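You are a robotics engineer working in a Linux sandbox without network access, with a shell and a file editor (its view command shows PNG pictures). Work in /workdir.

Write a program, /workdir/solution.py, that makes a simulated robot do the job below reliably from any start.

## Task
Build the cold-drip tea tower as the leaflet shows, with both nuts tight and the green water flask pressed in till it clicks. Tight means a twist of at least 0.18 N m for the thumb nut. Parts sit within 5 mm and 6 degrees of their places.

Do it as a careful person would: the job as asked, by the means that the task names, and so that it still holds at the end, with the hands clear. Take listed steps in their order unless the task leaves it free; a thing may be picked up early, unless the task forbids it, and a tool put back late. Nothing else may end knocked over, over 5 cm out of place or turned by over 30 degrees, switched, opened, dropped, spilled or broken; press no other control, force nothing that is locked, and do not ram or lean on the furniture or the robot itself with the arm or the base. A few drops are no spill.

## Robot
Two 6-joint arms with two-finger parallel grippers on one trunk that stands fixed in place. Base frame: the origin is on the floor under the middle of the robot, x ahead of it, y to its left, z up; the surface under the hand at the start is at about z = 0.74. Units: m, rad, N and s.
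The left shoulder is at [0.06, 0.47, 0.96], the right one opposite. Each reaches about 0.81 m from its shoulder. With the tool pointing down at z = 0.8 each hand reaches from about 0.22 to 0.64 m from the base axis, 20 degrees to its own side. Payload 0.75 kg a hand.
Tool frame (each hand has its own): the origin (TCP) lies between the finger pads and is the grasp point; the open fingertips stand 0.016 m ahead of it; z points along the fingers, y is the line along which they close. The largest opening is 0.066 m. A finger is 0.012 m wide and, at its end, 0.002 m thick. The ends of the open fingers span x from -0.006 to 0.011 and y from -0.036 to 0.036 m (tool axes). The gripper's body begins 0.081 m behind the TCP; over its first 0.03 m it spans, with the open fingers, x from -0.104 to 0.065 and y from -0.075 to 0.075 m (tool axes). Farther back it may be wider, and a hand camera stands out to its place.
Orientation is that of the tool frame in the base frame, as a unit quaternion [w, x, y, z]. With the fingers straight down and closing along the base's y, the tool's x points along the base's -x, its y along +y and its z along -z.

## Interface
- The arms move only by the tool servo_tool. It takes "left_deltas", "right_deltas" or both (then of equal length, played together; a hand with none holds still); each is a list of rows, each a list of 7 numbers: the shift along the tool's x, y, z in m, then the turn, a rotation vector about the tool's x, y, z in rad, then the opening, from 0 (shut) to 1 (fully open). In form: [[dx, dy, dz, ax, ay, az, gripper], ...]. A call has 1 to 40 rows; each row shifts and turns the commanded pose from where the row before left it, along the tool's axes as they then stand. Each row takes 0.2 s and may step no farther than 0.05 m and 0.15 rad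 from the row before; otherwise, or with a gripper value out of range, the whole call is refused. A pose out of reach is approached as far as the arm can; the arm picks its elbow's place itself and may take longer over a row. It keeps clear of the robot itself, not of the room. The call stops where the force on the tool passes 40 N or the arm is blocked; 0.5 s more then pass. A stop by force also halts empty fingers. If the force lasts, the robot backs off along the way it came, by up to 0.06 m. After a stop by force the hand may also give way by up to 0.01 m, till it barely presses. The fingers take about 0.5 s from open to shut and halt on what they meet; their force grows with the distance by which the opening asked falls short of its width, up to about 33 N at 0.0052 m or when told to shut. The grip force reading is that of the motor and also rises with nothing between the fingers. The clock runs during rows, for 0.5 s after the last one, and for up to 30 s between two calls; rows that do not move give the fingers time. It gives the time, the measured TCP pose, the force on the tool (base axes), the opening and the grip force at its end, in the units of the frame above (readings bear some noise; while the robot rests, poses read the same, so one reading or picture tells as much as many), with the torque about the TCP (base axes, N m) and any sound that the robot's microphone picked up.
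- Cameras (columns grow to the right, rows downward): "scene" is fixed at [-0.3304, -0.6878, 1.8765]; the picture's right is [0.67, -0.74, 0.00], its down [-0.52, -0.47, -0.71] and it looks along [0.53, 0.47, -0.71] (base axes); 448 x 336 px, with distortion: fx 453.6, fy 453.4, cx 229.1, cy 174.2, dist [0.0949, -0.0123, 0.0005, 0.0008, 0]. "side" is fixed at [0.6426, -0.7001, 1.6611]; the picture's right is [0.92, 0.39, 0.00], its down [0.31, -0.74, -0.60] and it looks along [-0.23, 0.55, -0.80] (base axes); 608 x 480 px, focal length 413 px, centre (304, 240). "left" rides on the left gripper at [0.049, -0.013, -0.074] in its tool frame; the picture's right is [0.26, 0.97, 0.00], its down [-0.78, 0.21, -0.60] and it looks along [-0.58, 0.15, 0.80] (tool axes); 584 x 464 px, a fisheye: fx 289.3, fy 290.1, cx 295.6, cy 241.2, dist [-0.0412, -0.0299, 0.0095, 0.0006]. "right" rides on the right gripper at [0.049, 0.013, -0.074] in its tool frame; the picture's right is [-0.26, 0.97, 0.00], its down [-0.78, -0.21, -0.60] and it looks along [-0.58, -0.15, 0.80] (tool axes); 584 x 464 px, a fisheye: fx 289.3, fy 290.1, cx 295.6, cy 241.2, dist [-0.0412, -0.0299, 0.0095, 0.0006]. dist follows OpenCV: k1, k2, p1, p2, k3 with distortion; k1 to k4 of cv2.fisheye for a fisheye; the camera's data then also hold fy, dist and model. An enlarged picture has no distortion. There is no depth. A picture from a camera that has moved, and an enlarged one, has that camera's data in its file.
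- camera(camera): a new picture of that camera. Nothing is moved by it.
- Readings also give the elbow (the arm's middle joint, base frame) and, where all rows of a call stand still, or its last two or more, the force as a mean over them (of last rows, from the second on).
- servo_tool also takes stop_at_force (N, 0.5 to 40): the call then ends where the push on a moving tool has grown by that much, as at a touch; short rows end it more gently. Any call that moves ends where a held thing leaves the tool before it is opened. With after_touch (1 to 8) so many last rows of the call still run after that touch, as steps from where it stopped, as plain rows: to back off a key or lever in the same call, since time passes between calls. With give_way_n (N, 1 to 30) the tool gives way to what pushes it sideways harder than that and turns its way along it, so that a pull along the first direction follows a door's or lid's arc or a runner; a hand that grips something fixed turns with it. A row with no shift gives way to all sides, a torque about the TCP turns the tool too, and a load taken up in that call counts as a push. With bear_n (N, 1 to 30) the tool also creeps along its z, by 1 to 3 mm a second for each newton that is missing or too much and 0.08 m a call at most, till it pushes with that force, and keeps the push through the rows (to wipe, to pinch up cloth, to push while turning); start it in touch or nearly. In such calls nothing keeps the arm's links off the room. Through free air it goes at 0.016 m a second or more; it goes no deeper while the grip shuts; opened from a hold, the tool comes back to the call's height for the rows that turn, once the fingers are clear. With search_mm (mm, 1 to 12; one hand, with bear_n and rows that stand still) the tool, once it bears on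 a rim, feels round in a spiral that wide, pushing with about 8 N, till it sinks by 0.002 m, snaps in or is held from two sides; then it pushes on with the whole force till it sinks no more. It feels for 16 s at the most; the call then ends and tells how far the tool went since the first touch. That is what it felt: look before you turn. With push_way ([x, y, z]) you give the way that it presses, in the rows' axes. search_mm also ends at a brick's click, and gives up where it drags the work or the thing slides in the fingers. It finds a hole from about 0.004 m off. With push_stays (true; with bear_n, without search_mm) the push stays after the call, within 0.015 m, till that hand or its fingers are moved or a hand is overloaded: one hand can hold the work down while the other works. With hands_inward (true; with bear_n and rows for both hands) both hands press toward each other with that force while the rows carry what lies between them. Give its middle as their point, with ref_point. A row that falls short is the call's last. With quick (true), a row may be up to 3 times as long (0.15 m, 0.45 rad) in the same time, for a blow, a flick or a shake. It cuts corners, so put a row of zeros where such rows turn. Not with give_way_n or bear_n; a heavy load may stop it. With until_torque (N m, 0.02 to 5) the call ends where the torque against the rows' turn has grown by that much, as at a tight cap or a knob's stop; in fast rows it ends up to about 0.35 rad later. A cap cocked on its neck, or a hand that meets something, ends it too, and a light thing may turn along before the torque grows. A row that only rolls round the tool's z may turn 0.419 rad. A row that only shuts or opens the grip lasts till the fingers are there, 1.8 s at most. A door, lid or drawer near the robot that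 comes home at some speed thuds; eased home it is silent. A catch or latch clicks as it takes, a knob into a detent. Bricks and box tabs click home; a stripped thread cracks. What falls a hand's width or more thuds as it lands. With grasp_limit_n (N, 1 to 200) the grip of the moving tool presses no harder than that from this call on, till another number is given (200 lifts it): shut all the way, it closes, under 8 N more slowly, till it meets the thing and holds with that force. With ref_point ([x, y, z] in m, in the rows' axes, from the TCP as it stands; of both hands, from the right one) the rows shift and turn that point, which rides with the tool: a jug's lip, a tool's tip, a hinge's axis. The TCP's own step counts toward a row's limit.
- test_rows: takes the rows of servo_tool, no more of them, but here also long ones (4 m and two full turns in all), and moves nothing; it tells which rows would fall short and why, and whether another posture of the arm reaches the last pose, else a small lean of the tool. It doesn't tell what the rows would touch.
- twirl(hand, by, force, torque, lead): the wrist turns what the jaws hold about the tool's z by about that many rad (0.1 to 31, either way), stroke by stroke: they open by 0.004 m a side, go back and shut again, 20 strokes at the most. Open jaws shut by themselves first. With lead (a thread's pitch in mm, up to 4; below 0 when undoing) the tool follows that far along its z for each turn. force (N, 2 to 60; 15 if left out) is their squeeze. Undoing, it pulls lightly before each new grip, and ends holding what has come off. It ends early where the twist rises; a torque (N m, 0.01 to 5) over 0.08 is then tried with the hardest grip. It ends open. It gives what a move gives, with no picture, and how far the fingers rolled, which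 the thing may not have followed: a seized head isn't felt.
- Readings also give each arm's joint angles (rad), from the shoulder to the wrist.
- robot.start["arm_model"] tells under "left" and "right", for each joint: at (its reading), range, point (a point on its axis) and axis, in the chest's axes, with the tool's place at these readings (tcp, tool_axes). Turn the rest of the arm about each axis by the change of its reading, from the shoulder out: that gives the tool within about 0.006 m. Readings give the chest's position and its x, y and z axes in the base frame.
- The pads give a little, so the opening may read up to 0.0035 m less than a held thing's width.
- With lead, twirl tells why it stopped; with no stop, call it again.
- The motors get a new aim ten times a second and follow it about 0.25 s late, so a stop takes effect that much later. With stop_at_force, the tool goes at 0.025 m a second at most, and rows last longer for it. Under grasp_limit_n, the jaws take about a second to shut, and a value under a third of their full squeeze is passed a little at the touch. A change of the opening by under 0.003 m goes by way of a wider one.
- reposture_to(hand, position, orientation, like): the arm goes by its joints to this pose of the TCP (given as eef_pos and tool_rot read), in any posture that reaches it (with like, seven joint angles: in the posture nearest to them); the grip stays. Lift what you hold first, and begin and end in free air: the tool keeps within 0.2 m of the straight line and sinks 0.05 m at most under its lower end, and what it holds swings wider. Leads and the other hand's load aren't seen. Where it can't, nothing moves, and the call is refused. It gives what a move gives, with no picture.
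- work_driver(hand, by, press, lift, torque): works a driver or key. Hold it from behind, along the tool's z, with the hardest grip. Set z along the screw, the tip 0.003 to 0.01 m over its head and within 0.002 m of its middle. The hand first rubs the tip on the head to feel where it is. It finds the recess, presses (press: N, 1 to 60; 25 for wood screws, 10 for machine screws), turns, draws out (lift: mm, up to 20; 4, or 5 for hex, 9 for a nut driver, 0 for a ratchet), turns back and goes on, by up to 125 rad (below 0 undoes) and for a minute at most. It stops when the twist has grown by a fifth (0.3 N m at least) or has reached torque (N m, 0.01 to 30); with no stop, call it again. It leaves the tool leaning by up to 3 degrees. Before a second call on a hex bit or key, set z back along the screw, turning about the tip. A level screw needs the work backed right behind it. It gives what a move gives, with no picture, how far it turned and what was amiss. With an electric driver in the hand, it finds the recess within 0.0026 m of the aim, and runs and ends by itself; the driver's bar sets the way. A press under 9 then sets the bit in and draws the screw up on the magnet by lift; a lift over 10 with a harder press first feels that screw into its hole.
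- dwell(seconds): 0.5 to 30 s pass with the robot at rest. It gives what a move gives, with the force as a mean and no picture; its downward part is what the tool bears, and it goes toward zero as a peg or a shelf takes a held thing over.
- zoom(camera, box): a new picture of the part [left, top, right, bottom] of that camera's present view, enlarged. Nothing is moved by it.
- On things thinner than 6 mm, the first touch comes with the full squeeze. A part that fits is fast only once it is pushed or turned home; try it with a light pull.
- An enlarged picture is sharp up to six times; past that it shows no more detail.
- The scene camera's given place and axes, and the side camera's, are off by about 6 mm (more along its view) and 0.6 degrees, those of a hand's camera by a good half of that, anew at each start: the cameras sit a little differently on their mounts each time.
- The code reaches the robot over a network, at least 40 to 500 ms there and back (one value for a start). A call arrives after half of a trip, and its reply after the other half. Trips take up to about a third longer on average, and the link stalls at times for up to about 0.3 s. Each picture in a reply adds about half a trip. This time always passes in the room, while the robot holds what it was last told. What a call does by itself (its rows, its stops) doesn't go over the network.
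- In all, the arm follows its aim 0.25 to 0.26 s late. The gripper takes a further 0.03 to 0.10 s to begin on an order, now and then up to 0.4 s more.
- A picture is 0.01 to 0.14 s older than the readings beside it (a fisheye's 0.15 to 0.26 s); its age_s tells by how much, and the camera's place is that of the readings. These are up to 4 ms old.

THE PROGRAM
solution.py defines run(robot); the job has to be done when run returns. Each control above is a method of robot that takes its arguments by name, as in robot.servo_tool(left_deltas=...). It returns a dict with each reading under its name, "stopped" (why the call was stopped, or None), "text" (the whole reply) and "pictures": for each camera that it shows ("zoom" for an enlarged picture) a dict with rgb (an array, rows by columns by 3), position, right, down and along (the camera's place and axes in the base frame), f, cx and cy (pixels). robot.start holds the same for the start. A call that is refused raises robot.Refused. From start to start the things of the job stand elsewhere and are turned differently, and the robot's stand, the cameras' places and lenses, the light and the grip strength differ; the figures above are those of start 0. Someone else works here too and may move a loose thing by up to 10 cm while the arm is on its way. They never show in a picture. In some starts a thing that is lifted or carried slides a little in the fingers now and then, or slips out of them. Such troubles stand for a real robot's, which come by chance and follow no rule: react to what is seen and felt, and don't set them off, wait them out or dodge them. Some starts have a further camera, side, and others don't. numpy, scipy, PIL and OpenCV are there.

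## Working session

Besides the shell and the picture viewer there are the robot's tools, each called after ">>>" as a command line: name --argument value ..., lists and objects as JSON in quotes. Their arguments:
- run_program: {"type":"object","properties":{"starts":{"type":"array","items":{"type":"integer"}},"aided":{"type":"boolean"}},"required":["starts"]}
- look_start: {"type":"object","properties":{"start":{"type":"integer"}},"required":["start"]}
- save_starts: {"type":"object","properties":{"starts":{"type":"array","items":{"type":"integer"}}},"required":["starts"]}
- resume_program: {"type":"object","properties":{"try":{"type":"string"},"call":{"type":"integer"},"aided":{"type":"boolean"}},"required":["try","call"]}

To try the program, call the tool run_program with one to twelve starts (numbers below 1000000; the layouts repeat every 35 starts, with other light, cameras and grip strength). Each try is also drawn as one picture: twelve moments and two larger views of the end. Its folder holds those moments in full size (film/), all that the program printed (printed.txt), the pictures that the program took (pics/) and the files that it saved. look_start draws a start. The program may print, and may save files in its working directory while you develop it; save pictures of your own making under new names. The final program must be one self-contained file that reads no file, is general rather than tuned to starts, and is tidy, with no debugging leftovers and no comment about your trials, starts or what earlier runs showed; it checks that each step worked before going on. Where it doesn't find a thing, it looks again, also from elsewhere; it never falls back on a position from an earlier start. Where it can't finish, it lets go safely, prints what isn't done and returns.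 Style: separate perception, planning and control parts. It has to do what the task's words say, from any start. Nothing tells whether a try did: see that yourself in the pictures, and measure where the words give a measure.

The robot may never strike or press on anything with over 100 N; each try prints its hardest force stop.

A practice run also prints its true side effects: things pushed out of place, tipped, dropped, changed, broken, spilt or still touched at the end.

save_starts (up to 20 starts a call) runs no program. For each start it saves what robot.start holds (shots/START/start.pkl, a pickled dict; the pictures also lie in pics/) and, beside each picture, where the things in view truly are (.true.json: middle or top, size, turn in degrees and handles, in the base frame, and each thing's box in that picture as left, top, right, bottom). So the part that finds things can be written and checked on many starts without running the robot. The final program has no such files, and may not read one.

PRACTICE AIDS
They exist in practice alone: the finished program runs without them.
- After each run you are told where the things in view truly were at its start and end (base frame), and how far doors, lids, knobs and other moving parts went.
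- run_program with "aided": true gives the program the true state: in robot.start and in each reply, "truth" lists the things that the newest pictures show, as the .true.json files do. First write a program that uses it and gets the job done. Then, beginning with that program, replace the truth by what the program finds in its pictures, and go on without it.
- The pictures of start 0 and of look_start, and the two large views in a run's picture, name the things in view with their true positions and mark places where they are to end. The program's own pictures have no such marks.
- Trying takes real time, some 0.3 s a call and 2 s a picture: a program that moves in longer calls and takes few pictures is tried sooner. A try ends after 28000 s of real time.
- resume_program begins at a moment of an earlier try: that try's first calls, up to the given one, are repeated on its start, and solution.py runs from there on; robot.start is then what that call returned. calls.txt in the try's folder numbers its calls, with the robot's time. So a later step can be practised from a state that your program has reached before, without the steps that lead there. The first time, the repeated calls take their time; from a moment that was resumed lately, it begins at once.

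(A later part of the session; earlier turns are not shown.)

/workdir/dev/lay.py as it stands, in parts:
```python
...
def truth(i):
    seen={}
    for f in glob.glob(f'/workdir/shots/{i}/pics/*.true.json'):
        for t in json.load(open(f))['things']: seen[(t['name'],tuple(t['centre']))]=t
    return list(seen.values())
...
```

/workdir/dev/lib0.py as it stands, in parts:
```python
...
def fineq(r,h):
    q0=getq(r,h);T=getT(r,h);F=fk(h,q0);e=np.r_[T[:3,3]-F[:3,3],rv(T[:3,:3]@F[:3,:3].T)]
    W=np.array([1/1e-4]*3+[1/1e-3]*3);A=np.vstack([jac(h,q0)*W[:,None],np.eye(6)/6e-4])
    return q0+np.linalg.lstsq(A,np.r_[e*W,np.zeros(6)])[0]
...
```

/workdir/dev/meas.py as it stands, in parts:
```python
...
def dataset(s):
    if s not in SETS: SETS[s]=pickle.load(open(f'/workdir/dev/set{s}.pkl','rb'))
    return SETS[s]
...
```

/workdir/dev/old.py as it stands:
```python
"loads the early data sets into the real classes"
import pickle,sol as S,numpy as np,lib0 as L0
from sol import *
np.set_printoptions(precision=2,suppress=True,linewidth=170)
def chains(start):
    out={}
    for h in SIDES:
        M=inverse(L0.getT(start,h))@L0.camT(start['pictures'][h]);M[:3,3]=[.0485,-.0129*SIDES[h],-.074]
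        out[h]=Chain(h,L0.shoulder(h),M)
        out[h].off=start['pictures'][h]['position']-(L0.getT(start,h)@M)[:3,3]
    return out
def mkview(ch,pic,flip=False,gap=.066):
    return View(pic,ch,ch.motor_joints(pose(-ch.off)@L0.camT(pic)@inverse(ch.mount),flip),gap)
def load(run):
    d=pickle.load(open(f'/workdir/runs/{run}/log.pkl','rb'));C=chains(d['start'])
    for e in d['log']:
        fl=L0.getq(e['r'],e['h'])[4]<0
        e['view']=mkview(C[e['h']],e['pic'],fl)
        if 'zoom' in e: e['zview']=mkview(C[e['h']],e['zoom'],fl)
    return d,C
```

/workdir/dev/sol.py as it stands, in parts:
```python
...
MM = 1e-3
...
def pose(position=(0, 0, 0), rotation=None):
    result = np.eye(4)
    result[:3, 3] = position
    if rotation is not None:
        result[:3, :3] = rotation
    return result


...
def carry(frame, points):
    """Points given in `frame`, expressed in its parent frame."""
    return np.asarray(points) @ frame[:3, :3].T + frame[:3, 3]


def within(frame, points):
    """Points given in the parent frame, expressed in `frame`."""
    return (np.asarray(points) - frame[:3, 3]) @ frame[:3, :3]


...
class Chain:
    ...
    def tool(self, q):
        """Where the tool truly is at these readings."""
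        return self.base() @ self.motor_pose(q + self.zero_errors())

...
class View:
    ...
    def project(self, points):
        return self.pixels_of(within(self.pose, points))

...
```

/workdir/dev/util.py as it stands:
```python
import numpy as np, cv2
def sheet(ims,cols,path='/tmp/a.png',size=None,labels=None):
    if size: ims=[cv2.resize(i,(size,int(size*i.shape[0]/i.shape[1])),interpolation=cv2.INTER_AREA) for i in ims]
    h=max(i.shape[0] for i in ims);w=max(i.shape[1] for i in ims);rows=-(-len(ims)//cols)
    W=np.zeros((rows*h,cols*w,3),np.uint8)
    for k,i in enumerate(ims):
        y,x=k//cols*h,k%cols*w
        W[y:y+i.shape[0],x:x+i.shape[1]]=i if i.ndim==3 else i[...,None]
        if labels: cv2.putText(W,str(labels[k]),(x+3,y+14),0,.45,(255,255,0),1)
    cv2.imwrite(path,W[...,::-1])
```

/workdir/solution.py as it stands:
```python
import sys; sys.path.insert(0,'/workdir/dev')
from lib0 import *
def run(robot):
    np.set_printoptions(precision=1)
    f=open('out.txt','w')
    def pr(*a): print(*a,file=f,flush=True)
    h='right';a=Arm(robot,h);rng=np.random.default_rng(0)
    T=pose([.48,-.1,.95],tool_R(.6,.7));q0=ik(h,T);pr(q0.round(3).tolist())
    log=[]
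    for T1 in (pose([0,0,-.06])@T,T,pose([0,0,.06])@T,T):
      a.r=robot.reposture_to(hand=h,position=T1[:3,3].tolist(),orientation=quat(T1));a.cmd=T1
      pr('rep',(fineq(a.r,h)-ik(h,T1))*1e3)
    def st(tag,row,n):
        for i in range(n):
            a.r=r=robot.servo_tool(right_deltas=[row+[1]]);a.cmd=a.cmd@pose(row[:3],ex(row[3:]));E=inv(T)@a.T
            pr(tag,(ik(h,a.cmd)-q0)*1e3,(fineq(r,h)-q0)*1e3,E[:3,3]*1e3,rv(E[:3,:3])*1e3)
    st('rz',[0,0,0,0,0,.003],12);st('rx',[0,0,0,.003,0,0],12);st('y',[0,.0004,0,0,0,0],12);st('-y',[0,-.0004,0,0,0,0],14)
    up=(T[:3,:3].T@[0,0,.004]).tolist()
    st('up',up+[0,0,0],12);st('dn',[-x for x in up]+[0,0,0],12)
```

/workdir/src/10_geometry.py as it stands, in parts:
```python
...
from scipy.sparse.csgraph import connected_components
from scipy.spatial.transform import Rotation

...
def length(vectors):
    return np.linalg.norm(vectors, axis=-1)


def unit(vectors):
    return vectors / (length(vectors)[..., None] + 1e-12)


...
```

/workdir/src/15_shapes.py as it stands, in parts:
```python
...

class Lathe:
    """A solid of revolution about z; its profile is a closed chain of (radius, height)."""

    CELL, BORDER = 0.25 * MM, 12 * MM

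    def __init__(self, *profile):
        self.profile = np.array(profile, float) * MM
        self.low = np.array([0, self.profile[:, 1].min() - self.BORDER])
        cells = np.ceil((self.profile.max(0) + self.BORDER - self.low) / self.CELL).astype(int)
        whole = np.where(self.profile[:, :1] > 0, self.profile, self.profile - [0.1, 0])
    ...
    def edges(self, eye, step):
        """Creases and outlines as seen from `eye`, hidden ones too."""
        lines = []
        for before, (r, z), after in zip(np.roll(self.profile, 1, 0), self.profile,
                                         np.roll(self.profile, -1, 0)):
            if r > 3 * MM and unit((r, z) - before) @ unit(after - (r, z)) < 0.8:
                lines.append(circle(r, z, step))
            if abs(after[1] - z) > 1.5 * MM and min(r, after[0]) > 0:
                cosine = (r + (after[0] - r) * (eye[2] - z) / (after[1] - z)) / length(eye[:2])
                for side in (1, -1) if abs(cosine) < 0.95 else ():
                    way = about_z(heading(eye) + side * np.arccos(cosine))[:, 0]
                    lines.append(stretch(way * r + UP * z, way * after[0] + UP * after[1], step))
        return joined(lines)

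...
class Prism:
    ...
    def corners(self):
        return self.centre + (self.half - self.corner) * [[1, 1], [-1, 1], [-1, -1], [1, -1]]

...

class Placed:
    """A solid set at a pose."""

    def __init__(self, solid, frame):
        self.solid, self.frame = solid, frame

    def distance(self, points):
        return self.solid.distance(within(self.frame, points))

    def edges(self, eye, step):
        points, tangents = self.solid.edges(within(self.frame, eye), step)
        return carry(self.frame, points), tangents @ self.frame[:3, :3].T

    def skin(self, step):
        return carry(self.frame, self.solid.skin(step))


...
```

View /tmp/a.png

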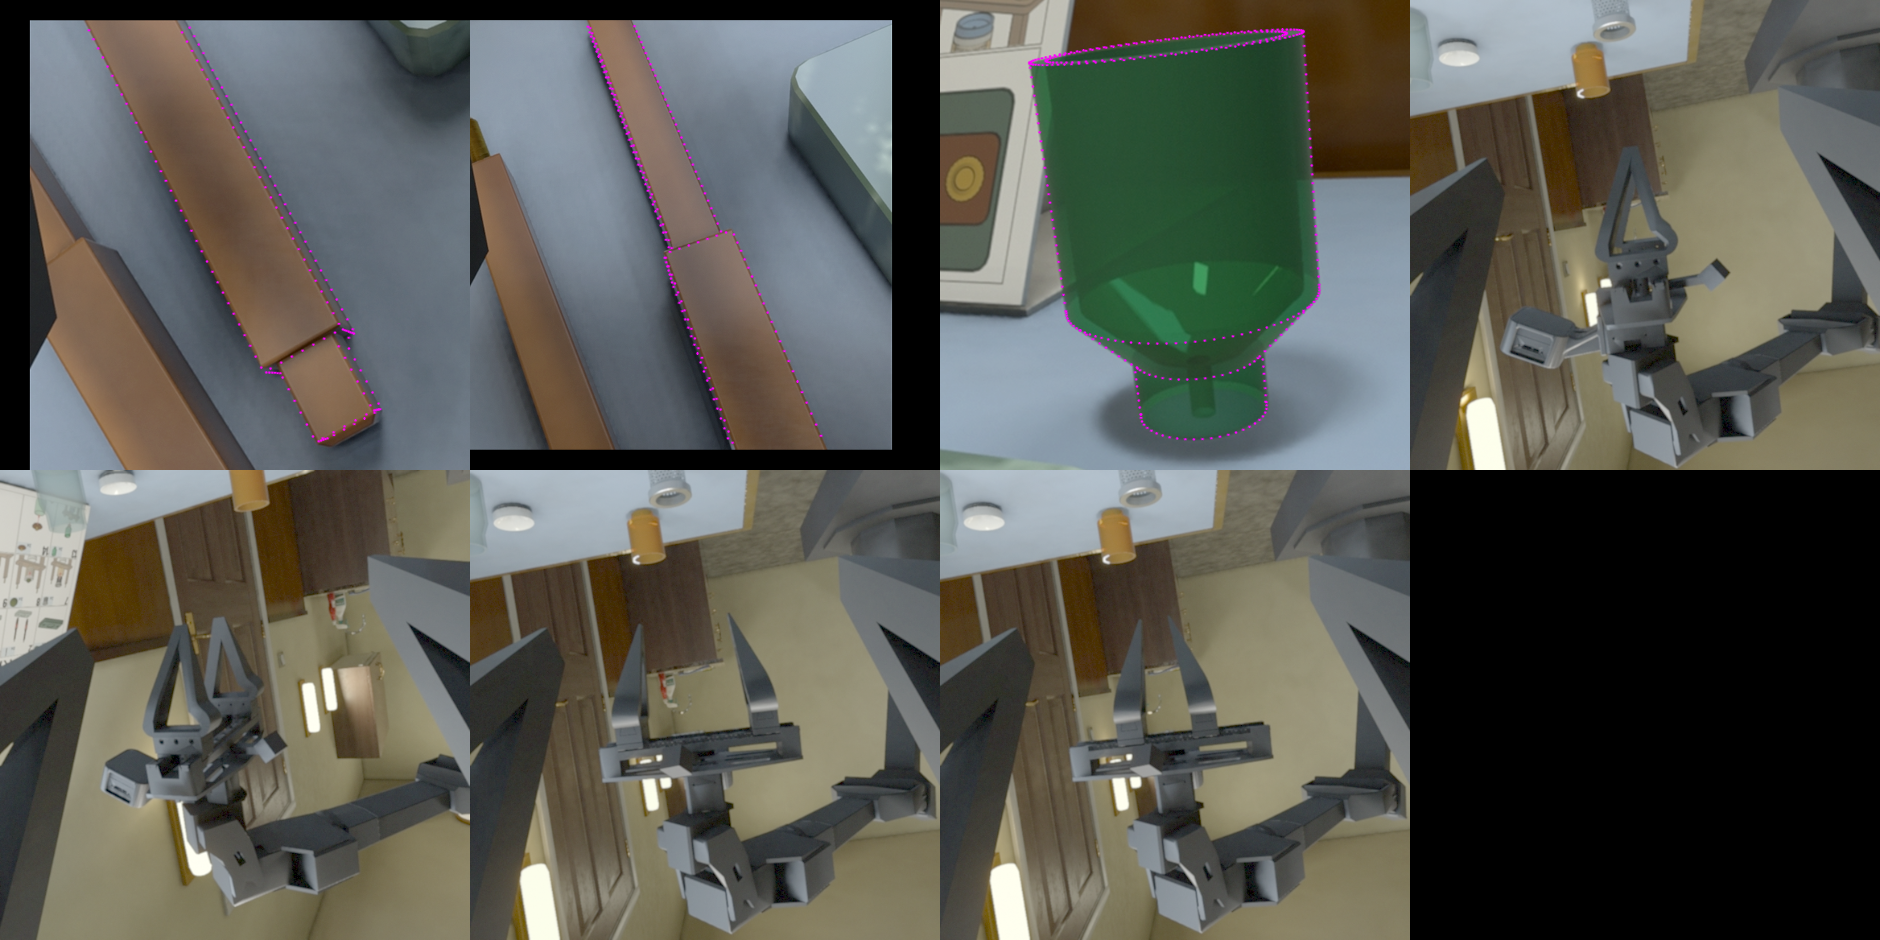

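```bash
cd /workdir && cat > /tmp/t.py <<'E'
from meas import *
import old,lib0 as L0
d,C,cal,T=dataset(17);ims=[]
def rect(v,Tt,ax,off,rng,zr,sc):
    a=np.arange(rng[0],rng[1],1/sc);z=np.arange(zr[1],zr[0],-1/sc);A,Z=np.meshgrid(a,z);P=np.zeros(A.shape+(3,));P[...,ax]=A;P[...,1-ax]=off;P[...,2]=Z
    im=cv2.remap(((v.rgb/255.)**.45*255).astype(np.uint8),v.project(carry(Tt,P*MM)).astype(np.float32),None,cv2.INTER_CUBIC);g=im.copy()
    for k in range(-300,300,20):
        u=int((k-rng[0])*sc);cv2.line(g,(u,0),(u,2000),(255,0,0) if k==0 else (0,255,255),1);w=int((zr[1]-k)*sc);cv2.line(g,(0,w),(2000,w),(255,0,0) if k==0 else (0,255,255),1)
    im=cv2.addWeighted(im,.7,g,.3,0)
    for k in range(-300,300,20):
        cv2.putText(im,str(k),(int((k-rng[0])*sc),12),0,.4,(255,255,0));cv2.putText(im,str(k),(0,int((zr[1]-k)*sc)),0,.4,(255,255,0))
    return im
for k,(ax,off,rng) in ((0,(0,0,(-125,85))),(2,(1,15,(-90,90))),(3,(1,15,(-60,60)))):
    g=d['grip'][k];Tt=C['left'].tool(L0.fineq(g['L'],'left'))
    vs=[old.mkview(C['right'],g['zoom'],f) for f in (0,1)];v=min(vs,key=lambda v:abs(v.q[3]))
    print(within(Tt,v.pose[:3,3])*1e3,g['L']['left_finger_gap'],v.q)
    ims.append(rect(v,Tt,ax,off,rng,(-260,30),3.6))
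cv2.imwrite('/tmp/a.png',np.hstack(ims)[...,::-1])
E
time ./p /tmp/t.py
```

```text
Traceback (most recent call last):
  File "/tmp/t.py", line 14, in <module>
    g=d['grip'][k];Tt=C['left'].tool(L0.fineq(g['L'],'left'))
                                     ~~~~~~~~^^^^^^^^^^^^^^^
  File "/workdir/dev/lib0.py", line 95, in fineq
    q0=getq(r,h);T=getT(r,h);F=fk(h,q0);e=np.r_[T[:3,3]-F[:3,3],rv(T[:3,:3]@F[:3,:3].T)]
  File "/workdir/dev/lib0.py", line 33, in getq
    q=np.array(r[h+'_joint angles'])[[0,1,3,4,5,6]]
               ~^^^^^^^^^^^^^^^^^^^
IndexError: only integers, slices (`:`), ellipsis (`...`), numpy.newaxis (`None`) and integer or boolean arrays are valid indices

real	0m0.643s
user	0m0.542s
sys	0m0.100s
```

View /tmp/a.png

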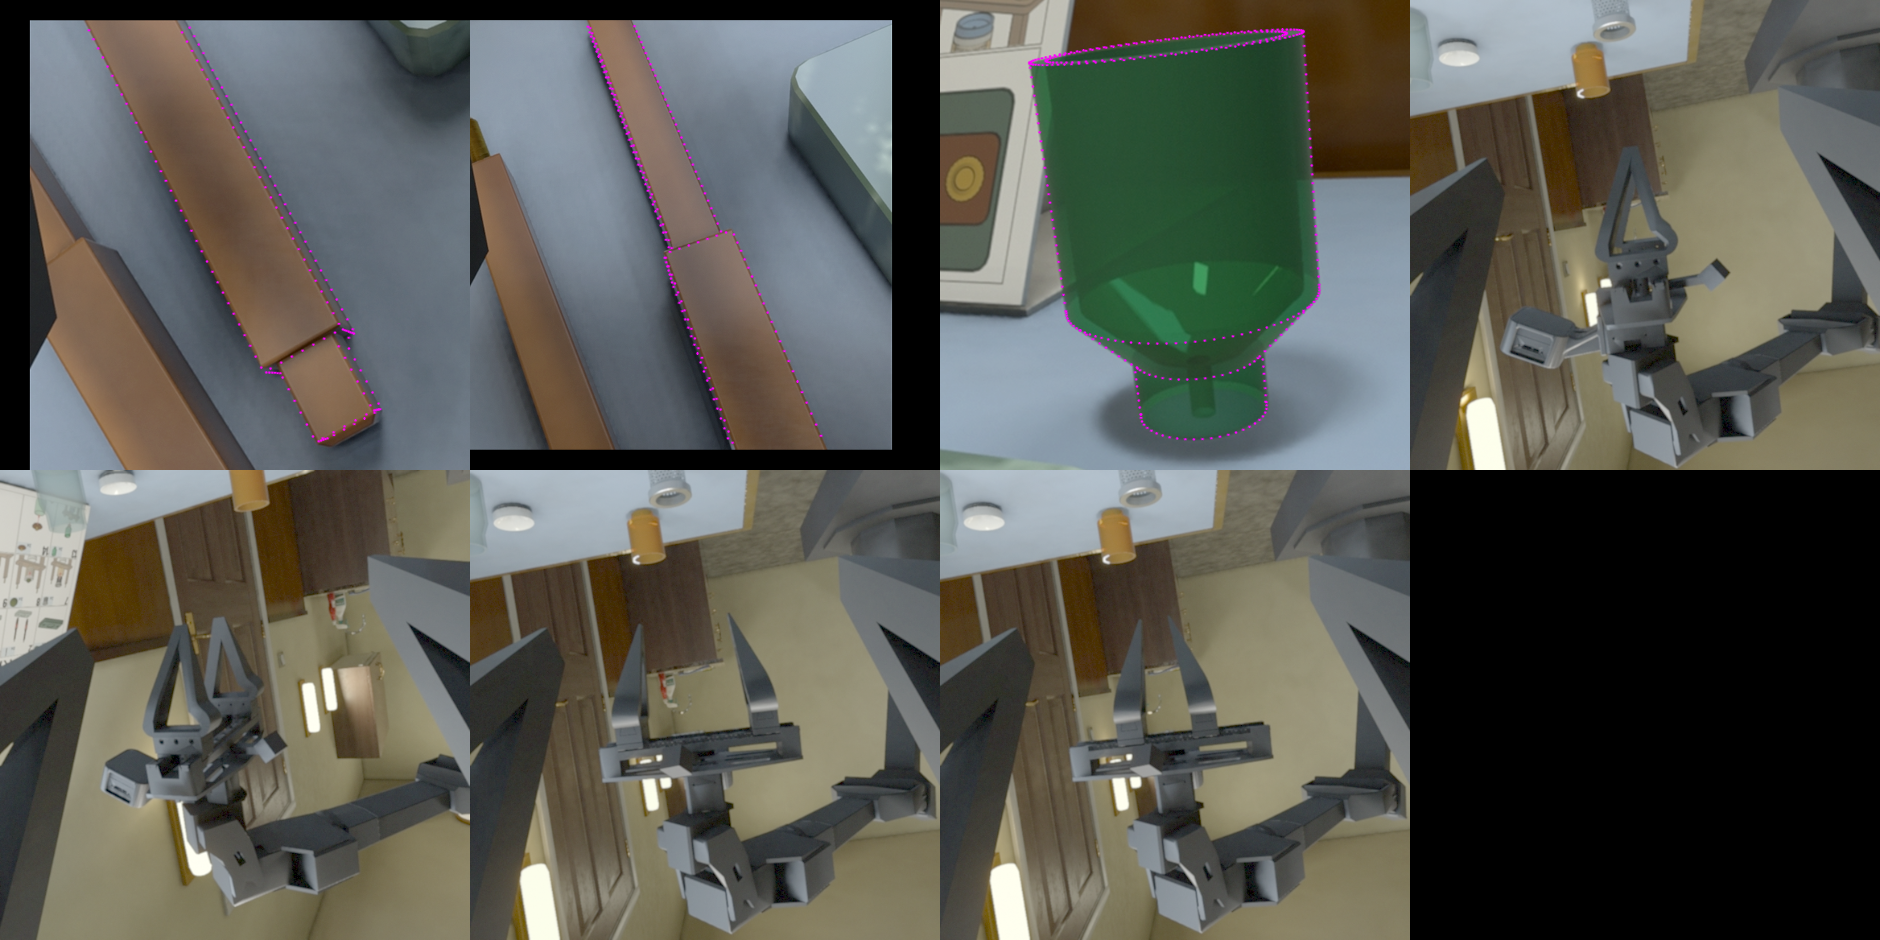

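```bash
cd /workdir && sed -i 's#^sh /workdir#rm -f /tmp/a.png; sh /workdir#' p && sed -i "s/L0.fineq(g\['L'\],'left')/C['left'].motor_joints(g['L'])/; s/,g\['L'\]\['left_finger_gap'\]//" /tmp/t.py && ./p /tmp/t.py; grep -n "grip" runs/006_start17/solution.py | head -5
```

```text
[  17.18 -325.74  -33.12] [ 0.52  0.02  1.95  1.06  0.94 -1.61]
[324.84  14.69 -34.28] [ 0.51  0.02  1.95  1.07  0.95 -1.63]
[324.57  15.8  -34.69] [ 0.51  0.02  1.95  1.07  0.95 -1.63]
9:    log=[];fixed=[];grip=[]
37:        grip.append(dict(L=getT(A['right'].r,'left'),pic=robot.camera(camera='right')['pictures']['right'],zoom=robot.zoom(camera='right',box=[170,120,430,380])['pictures']['zoom']))
41:        grip.append(dict(L=getT(A['left'].r,'left'),pic=robot.camera(camera='right')['pictures']['right'],zoom=robot.zoom(camera='right',box=[170,120,430,380])['pictures']['zoom']))
47:      pickle.dump(dict(log=log,fixed=fixed,grip=grip,start=robot.start),open('log.pkl','wb'))
```

View /tmp/a.png

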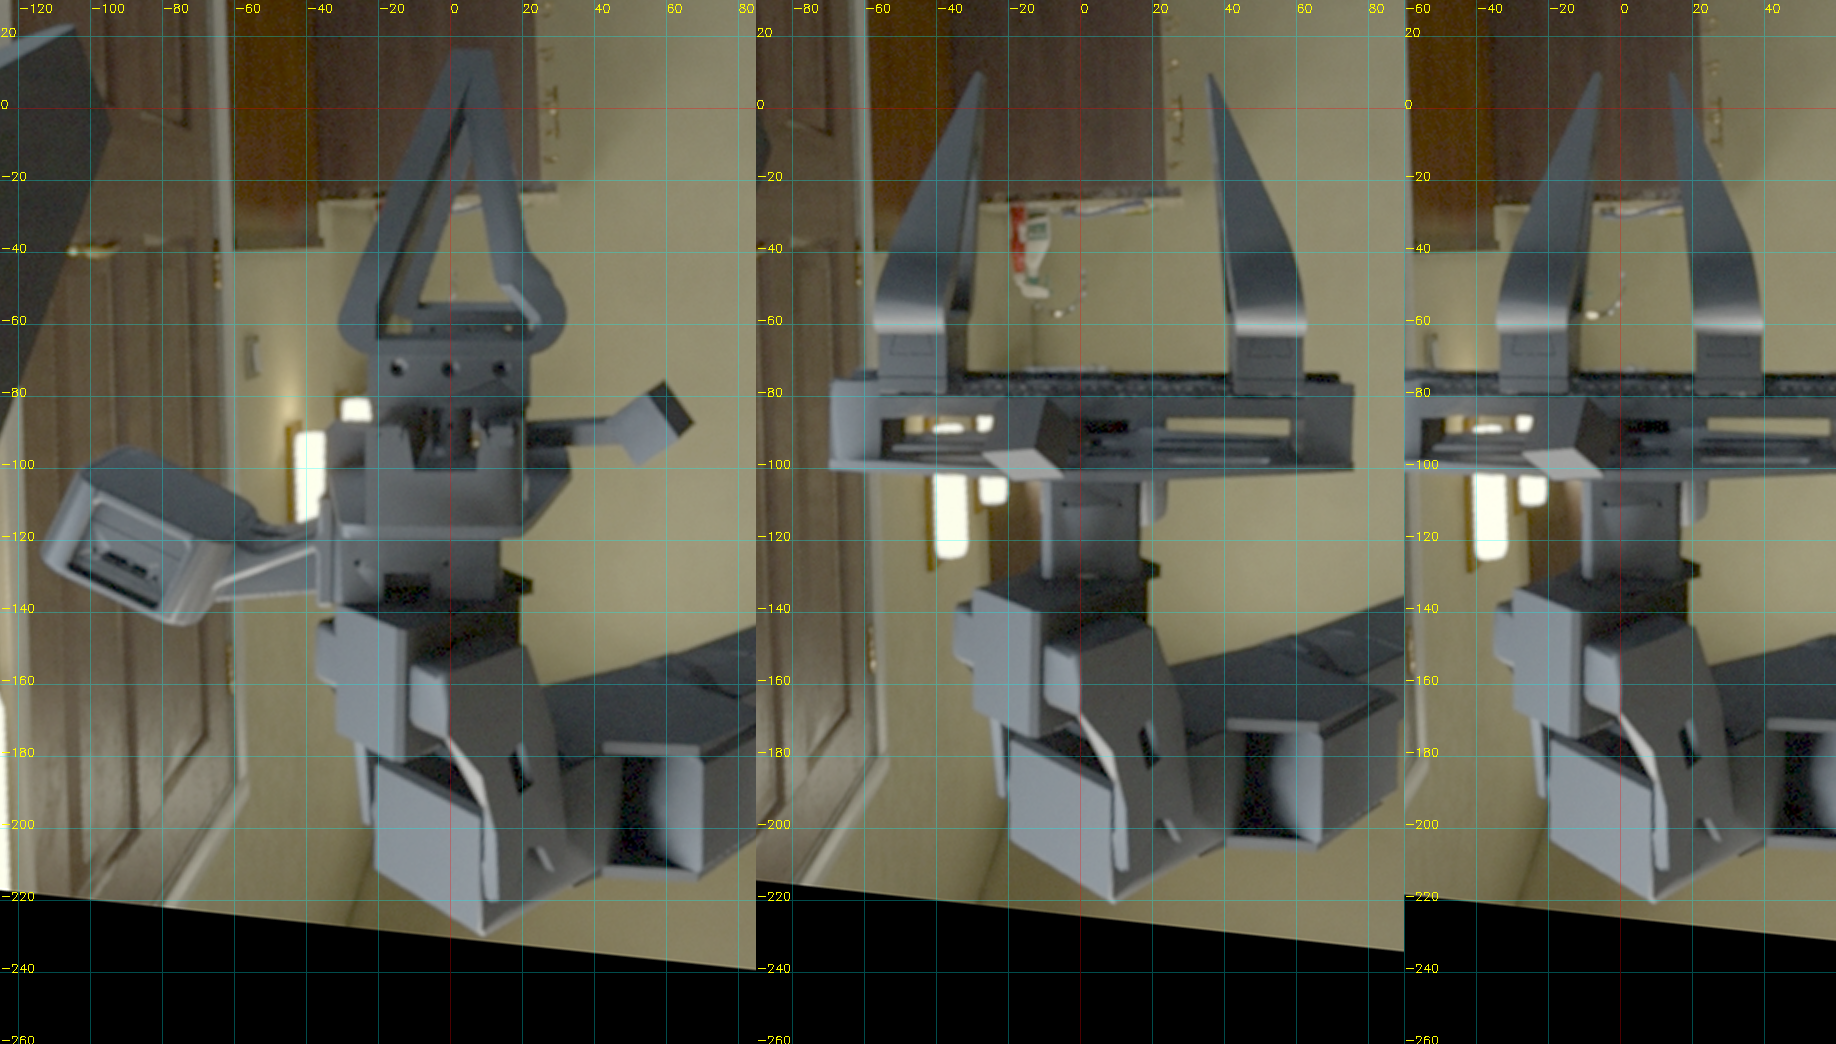

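```bash
cd /workdir && python - <<'E'
s=open('src/15_shapes.py').read()
s=s.replace('''            if r > 3 * MM and unit((r, z) - before) @ unit(after - (r, z)) < 0.8:''','''            if r > 3 * MM and unit((r, z) - before) @ unit(after - (r, z)) < 0.85:''')
s=s.replace('''class Placed:
''','''class Hull:
    """The convex hull of some corners."""

    def __init__(self, corners):
        self.corners = np.array(corners, float) * MM
        hull = ConvexHull(self.corners)
        self.faces = self.corners[hull.simplices]
        planes = np.unique(hull.equations.round(9), axis=0)
        self.normals, self.offsets = planes[:, :3], planes[:, 3]
        self.middle = (self.corners.min(0) + self.corners.max(0)) / 2
        self.reach = length(self.corners - self.middle).max()

    def distance(self, points):
        return (points @ self.normals.T + self.offsets).max(-1)

    def hides(self, points, eye, margin):
        """For which points the line to the eye comes within `margin` of the hull."""
        outside = points @ self.normals.T + self.offsets - margin
        rate = (eye - points) @ self.normals.T + 1e-12
        crossing = -outside / rate
        return (np.where(rate < 0, crossing, 0).max(1, initial=0)
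                < np.where(rate > 0, crossing, 1).min(1, initial=1))

    def skin(self, step):
        points = [self.corners]
        for a, b, c in self.faces:
            count = int(3 * max(length(b - a), length(c - a)) / step) + 1
            u, v = np.triu_indices(count + 1)
            points.append(a + np.outer(u, b - a) / count + np.outer(count - v, c - a) / count)
        return thinned(np.vstack(points), step)


def box(xs, ys, zs):
    return Hull(list(itertools.product(xs, ys, zs)))


class Placed:
''')
s=s.replace('''class Lathe:
''','''def thinned(points, step):
    """A subset of the points about `step` apart; earlier points are preferred."""
    tree, wanted, chosen = KDTree(points), np.ones(len(points), bool), []
    while wanted.any():
        chosen.append(wanted.argmax())
        wanted[tree.query_ball_point(points[chosen[-1]], 0.8 * step)] = False
    return points[chosen]


class Lathe:
''')
open('src/15_shapes.py','w').write(s)
s=open('src/10_geometry.py').read()
s=s.replace("from scipy.spatial.transform","from scipy.spatial import ConvexHull, KDTree\nfrom scipy.spatial.transform")
open('src/10_geometry.py','w').write(s)
E
cat > /tmp/t.py <<'E'
import lay,numpy as np
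for i in range(20):
    T=lay.truth(i);g=lambda n:[t for t in T if n in t['name']]
    d=g('dish');p=g('plinth')
    print(i,'pl',(p[0]['centre'][:2],p[0]['yaw']) if p else np.round(np.array(d[0]['centre'][:2])+[.17,.075],3) if d else None,*[(n,t['centre'][:2],t['yaw']) for n in ('sq','round-') for t in g(n)])
E
./p /tmp/t.py; sed -n 1,30p runs/004_start0/solution.py
```

```text
0 pl [ 0.48 -0.05] ('sq', [0.556, -0.213], -6.0) ('round-', [0.748, -0.347], 88.0)
1 pl [0.53 0.05] ('sq', [0.539, -0.108], 4.0) ('round-', [0.666, -0.199], 177.0)
2 pl [ 0.53 -0.1 ] ('sq', [0.528, -0.249], 5.0) ('round-', [0.658, -0.365], 157.0)
3 pl [ 0.53 -0.1 ] ('sq', [0.593, -0.257], 4.0) ('round-', [0.549, -0.345], 3.0)
4 pl [ 0.58 -0.1 ] ('sq', [0.598, -0.256], 0.0) ('round-', [0.724, -0.345], 3.0)
5 pl [ 0.48 -0.1 ] ('sq', [0.598, -0.267], -15.0) ('round-', [0.565, -0.406], 22.0)
6 pl [ 0.58 -0.15] ('sq', [0.733, -0.249], -97.0) ('round-', [0.597, -0.395], 4.0)
7 pl [ 0.53 -0.15] ('sq', [0.554, -0.295], -3.0) ('round-', [0.593, -0.387], -2.0)
8 pl [0.53 0.  ] ('sq', [0.43, -0.192], 1.0) ('round-', [0.679, -0.21], 9.0)
9 pl [0.48 0.05] ('sq', [0.49, -0.141], 2.0) ('round-', [0.508, -0.24], 13.0)
10 pl [0.53 0.  ] ('sq', [0.509, -0.153], -7.0) ('round-', [0.539, -0.243], 4.0)
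11 pl [ 0.48 -0.05] ('sq', [0.496, -0.205], 2.0) ('round-', [0.683, -0.197], 111.0)
12 pl [ 0.48 -0.05] ('sq', [0.441, -0.219], -8.0) ('round-', [0.666, -0.319], -2.0)
13 pl [ 0.48 -0.05] ('sq', [0.595, -0.438], 36.0) ('round-', [0.645, -0.226], 116.0)
14 pl [0.58 0.05] ('sq', [0.615, -0.101], -2.0) ('round-', [0.577, -0.185], -4.0)
15 pl [ 0.53 -0.1 ] ('sq', [0.444, -0.279], -7.0) ('round-', [0.665, -0.275], -165.0)
16 pl ([0.48, -0.05], -90.0) ('sq', [0.575, -0.231], -15.0) ('round-', [0.706, -0.436], 66.0)
17 pl [0.53 0.  ] ('sq', [0.539, -0.155], 0.0) ('round-', [0.618, -0.259], -11.0)
18 pl [0.48 0.  ] ('sq', [0.536, -0.145], -4.0) ('round-', [0.465, -0.239], 7.0)
19 pl [ 0.53 -0.1 ] ('sq', [0.496, -0.276], -2.0) ('round-', [0.709, -0.387], 36.0)
import sys; sys.path.insert(0,'/workdir/dev')
from lib0 import *
def run(robot):
    rng=np.random.default_rng(1)
    A={h:Arm(robot,h) for h in SIDE}
    log=[]
    def P(h,r,az,z,tilt,daz=0,roll=0):
        az=-SIDE[h]*az;s=shoulder(h)
        return pose([s[0]+r*np.cos(az),s[1]+r*np.sin(az),z],tool_R(az+daz,tilt,roll))
    for h in SIDE: A[h].move(P(h,.35,0,1.05,0))
    for h in SIDE:
        a=A[h];n=0
        while n<36:
            r=rng.uniform(.3,.68);az=rng.uniform(.3,1.05);z=rng.choice([rng.uniform(.88,.95),rng.uniform(.9,1.15)]);tilt=rng.uniform(-.3,1.15)
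            T=P(h,r,az,z,tilt,rng.uniform(-.9,.9),rng.uniform(-.5,.5))
            q=ik(h,T)
            if q is None or q[2]<.5 or q[4]<.3 or q[4]>2.1 or abs(q[3])>1.8 or T[0,3]>.55 or z-.07*np.sin(abs(tilt))<.86: continue
            a.move(T,hold=2);n+=1
            pic=robot.camera(camera=h)['pictures'][h]
            log.append(dict(h=h,cmd=T,r={k:v for k,v in a.r.items() if k!='pictures'},pic=pic))
        a.move(P(h,.35,0,1.05,0))
    fixed=[robot.camera(camera=c)['pictures'][c] for c in ('scene','side')]
    pickle.dump(dict(log=log,fixed=fixed,start=robot.start),open('log.pkl','wb'))
```

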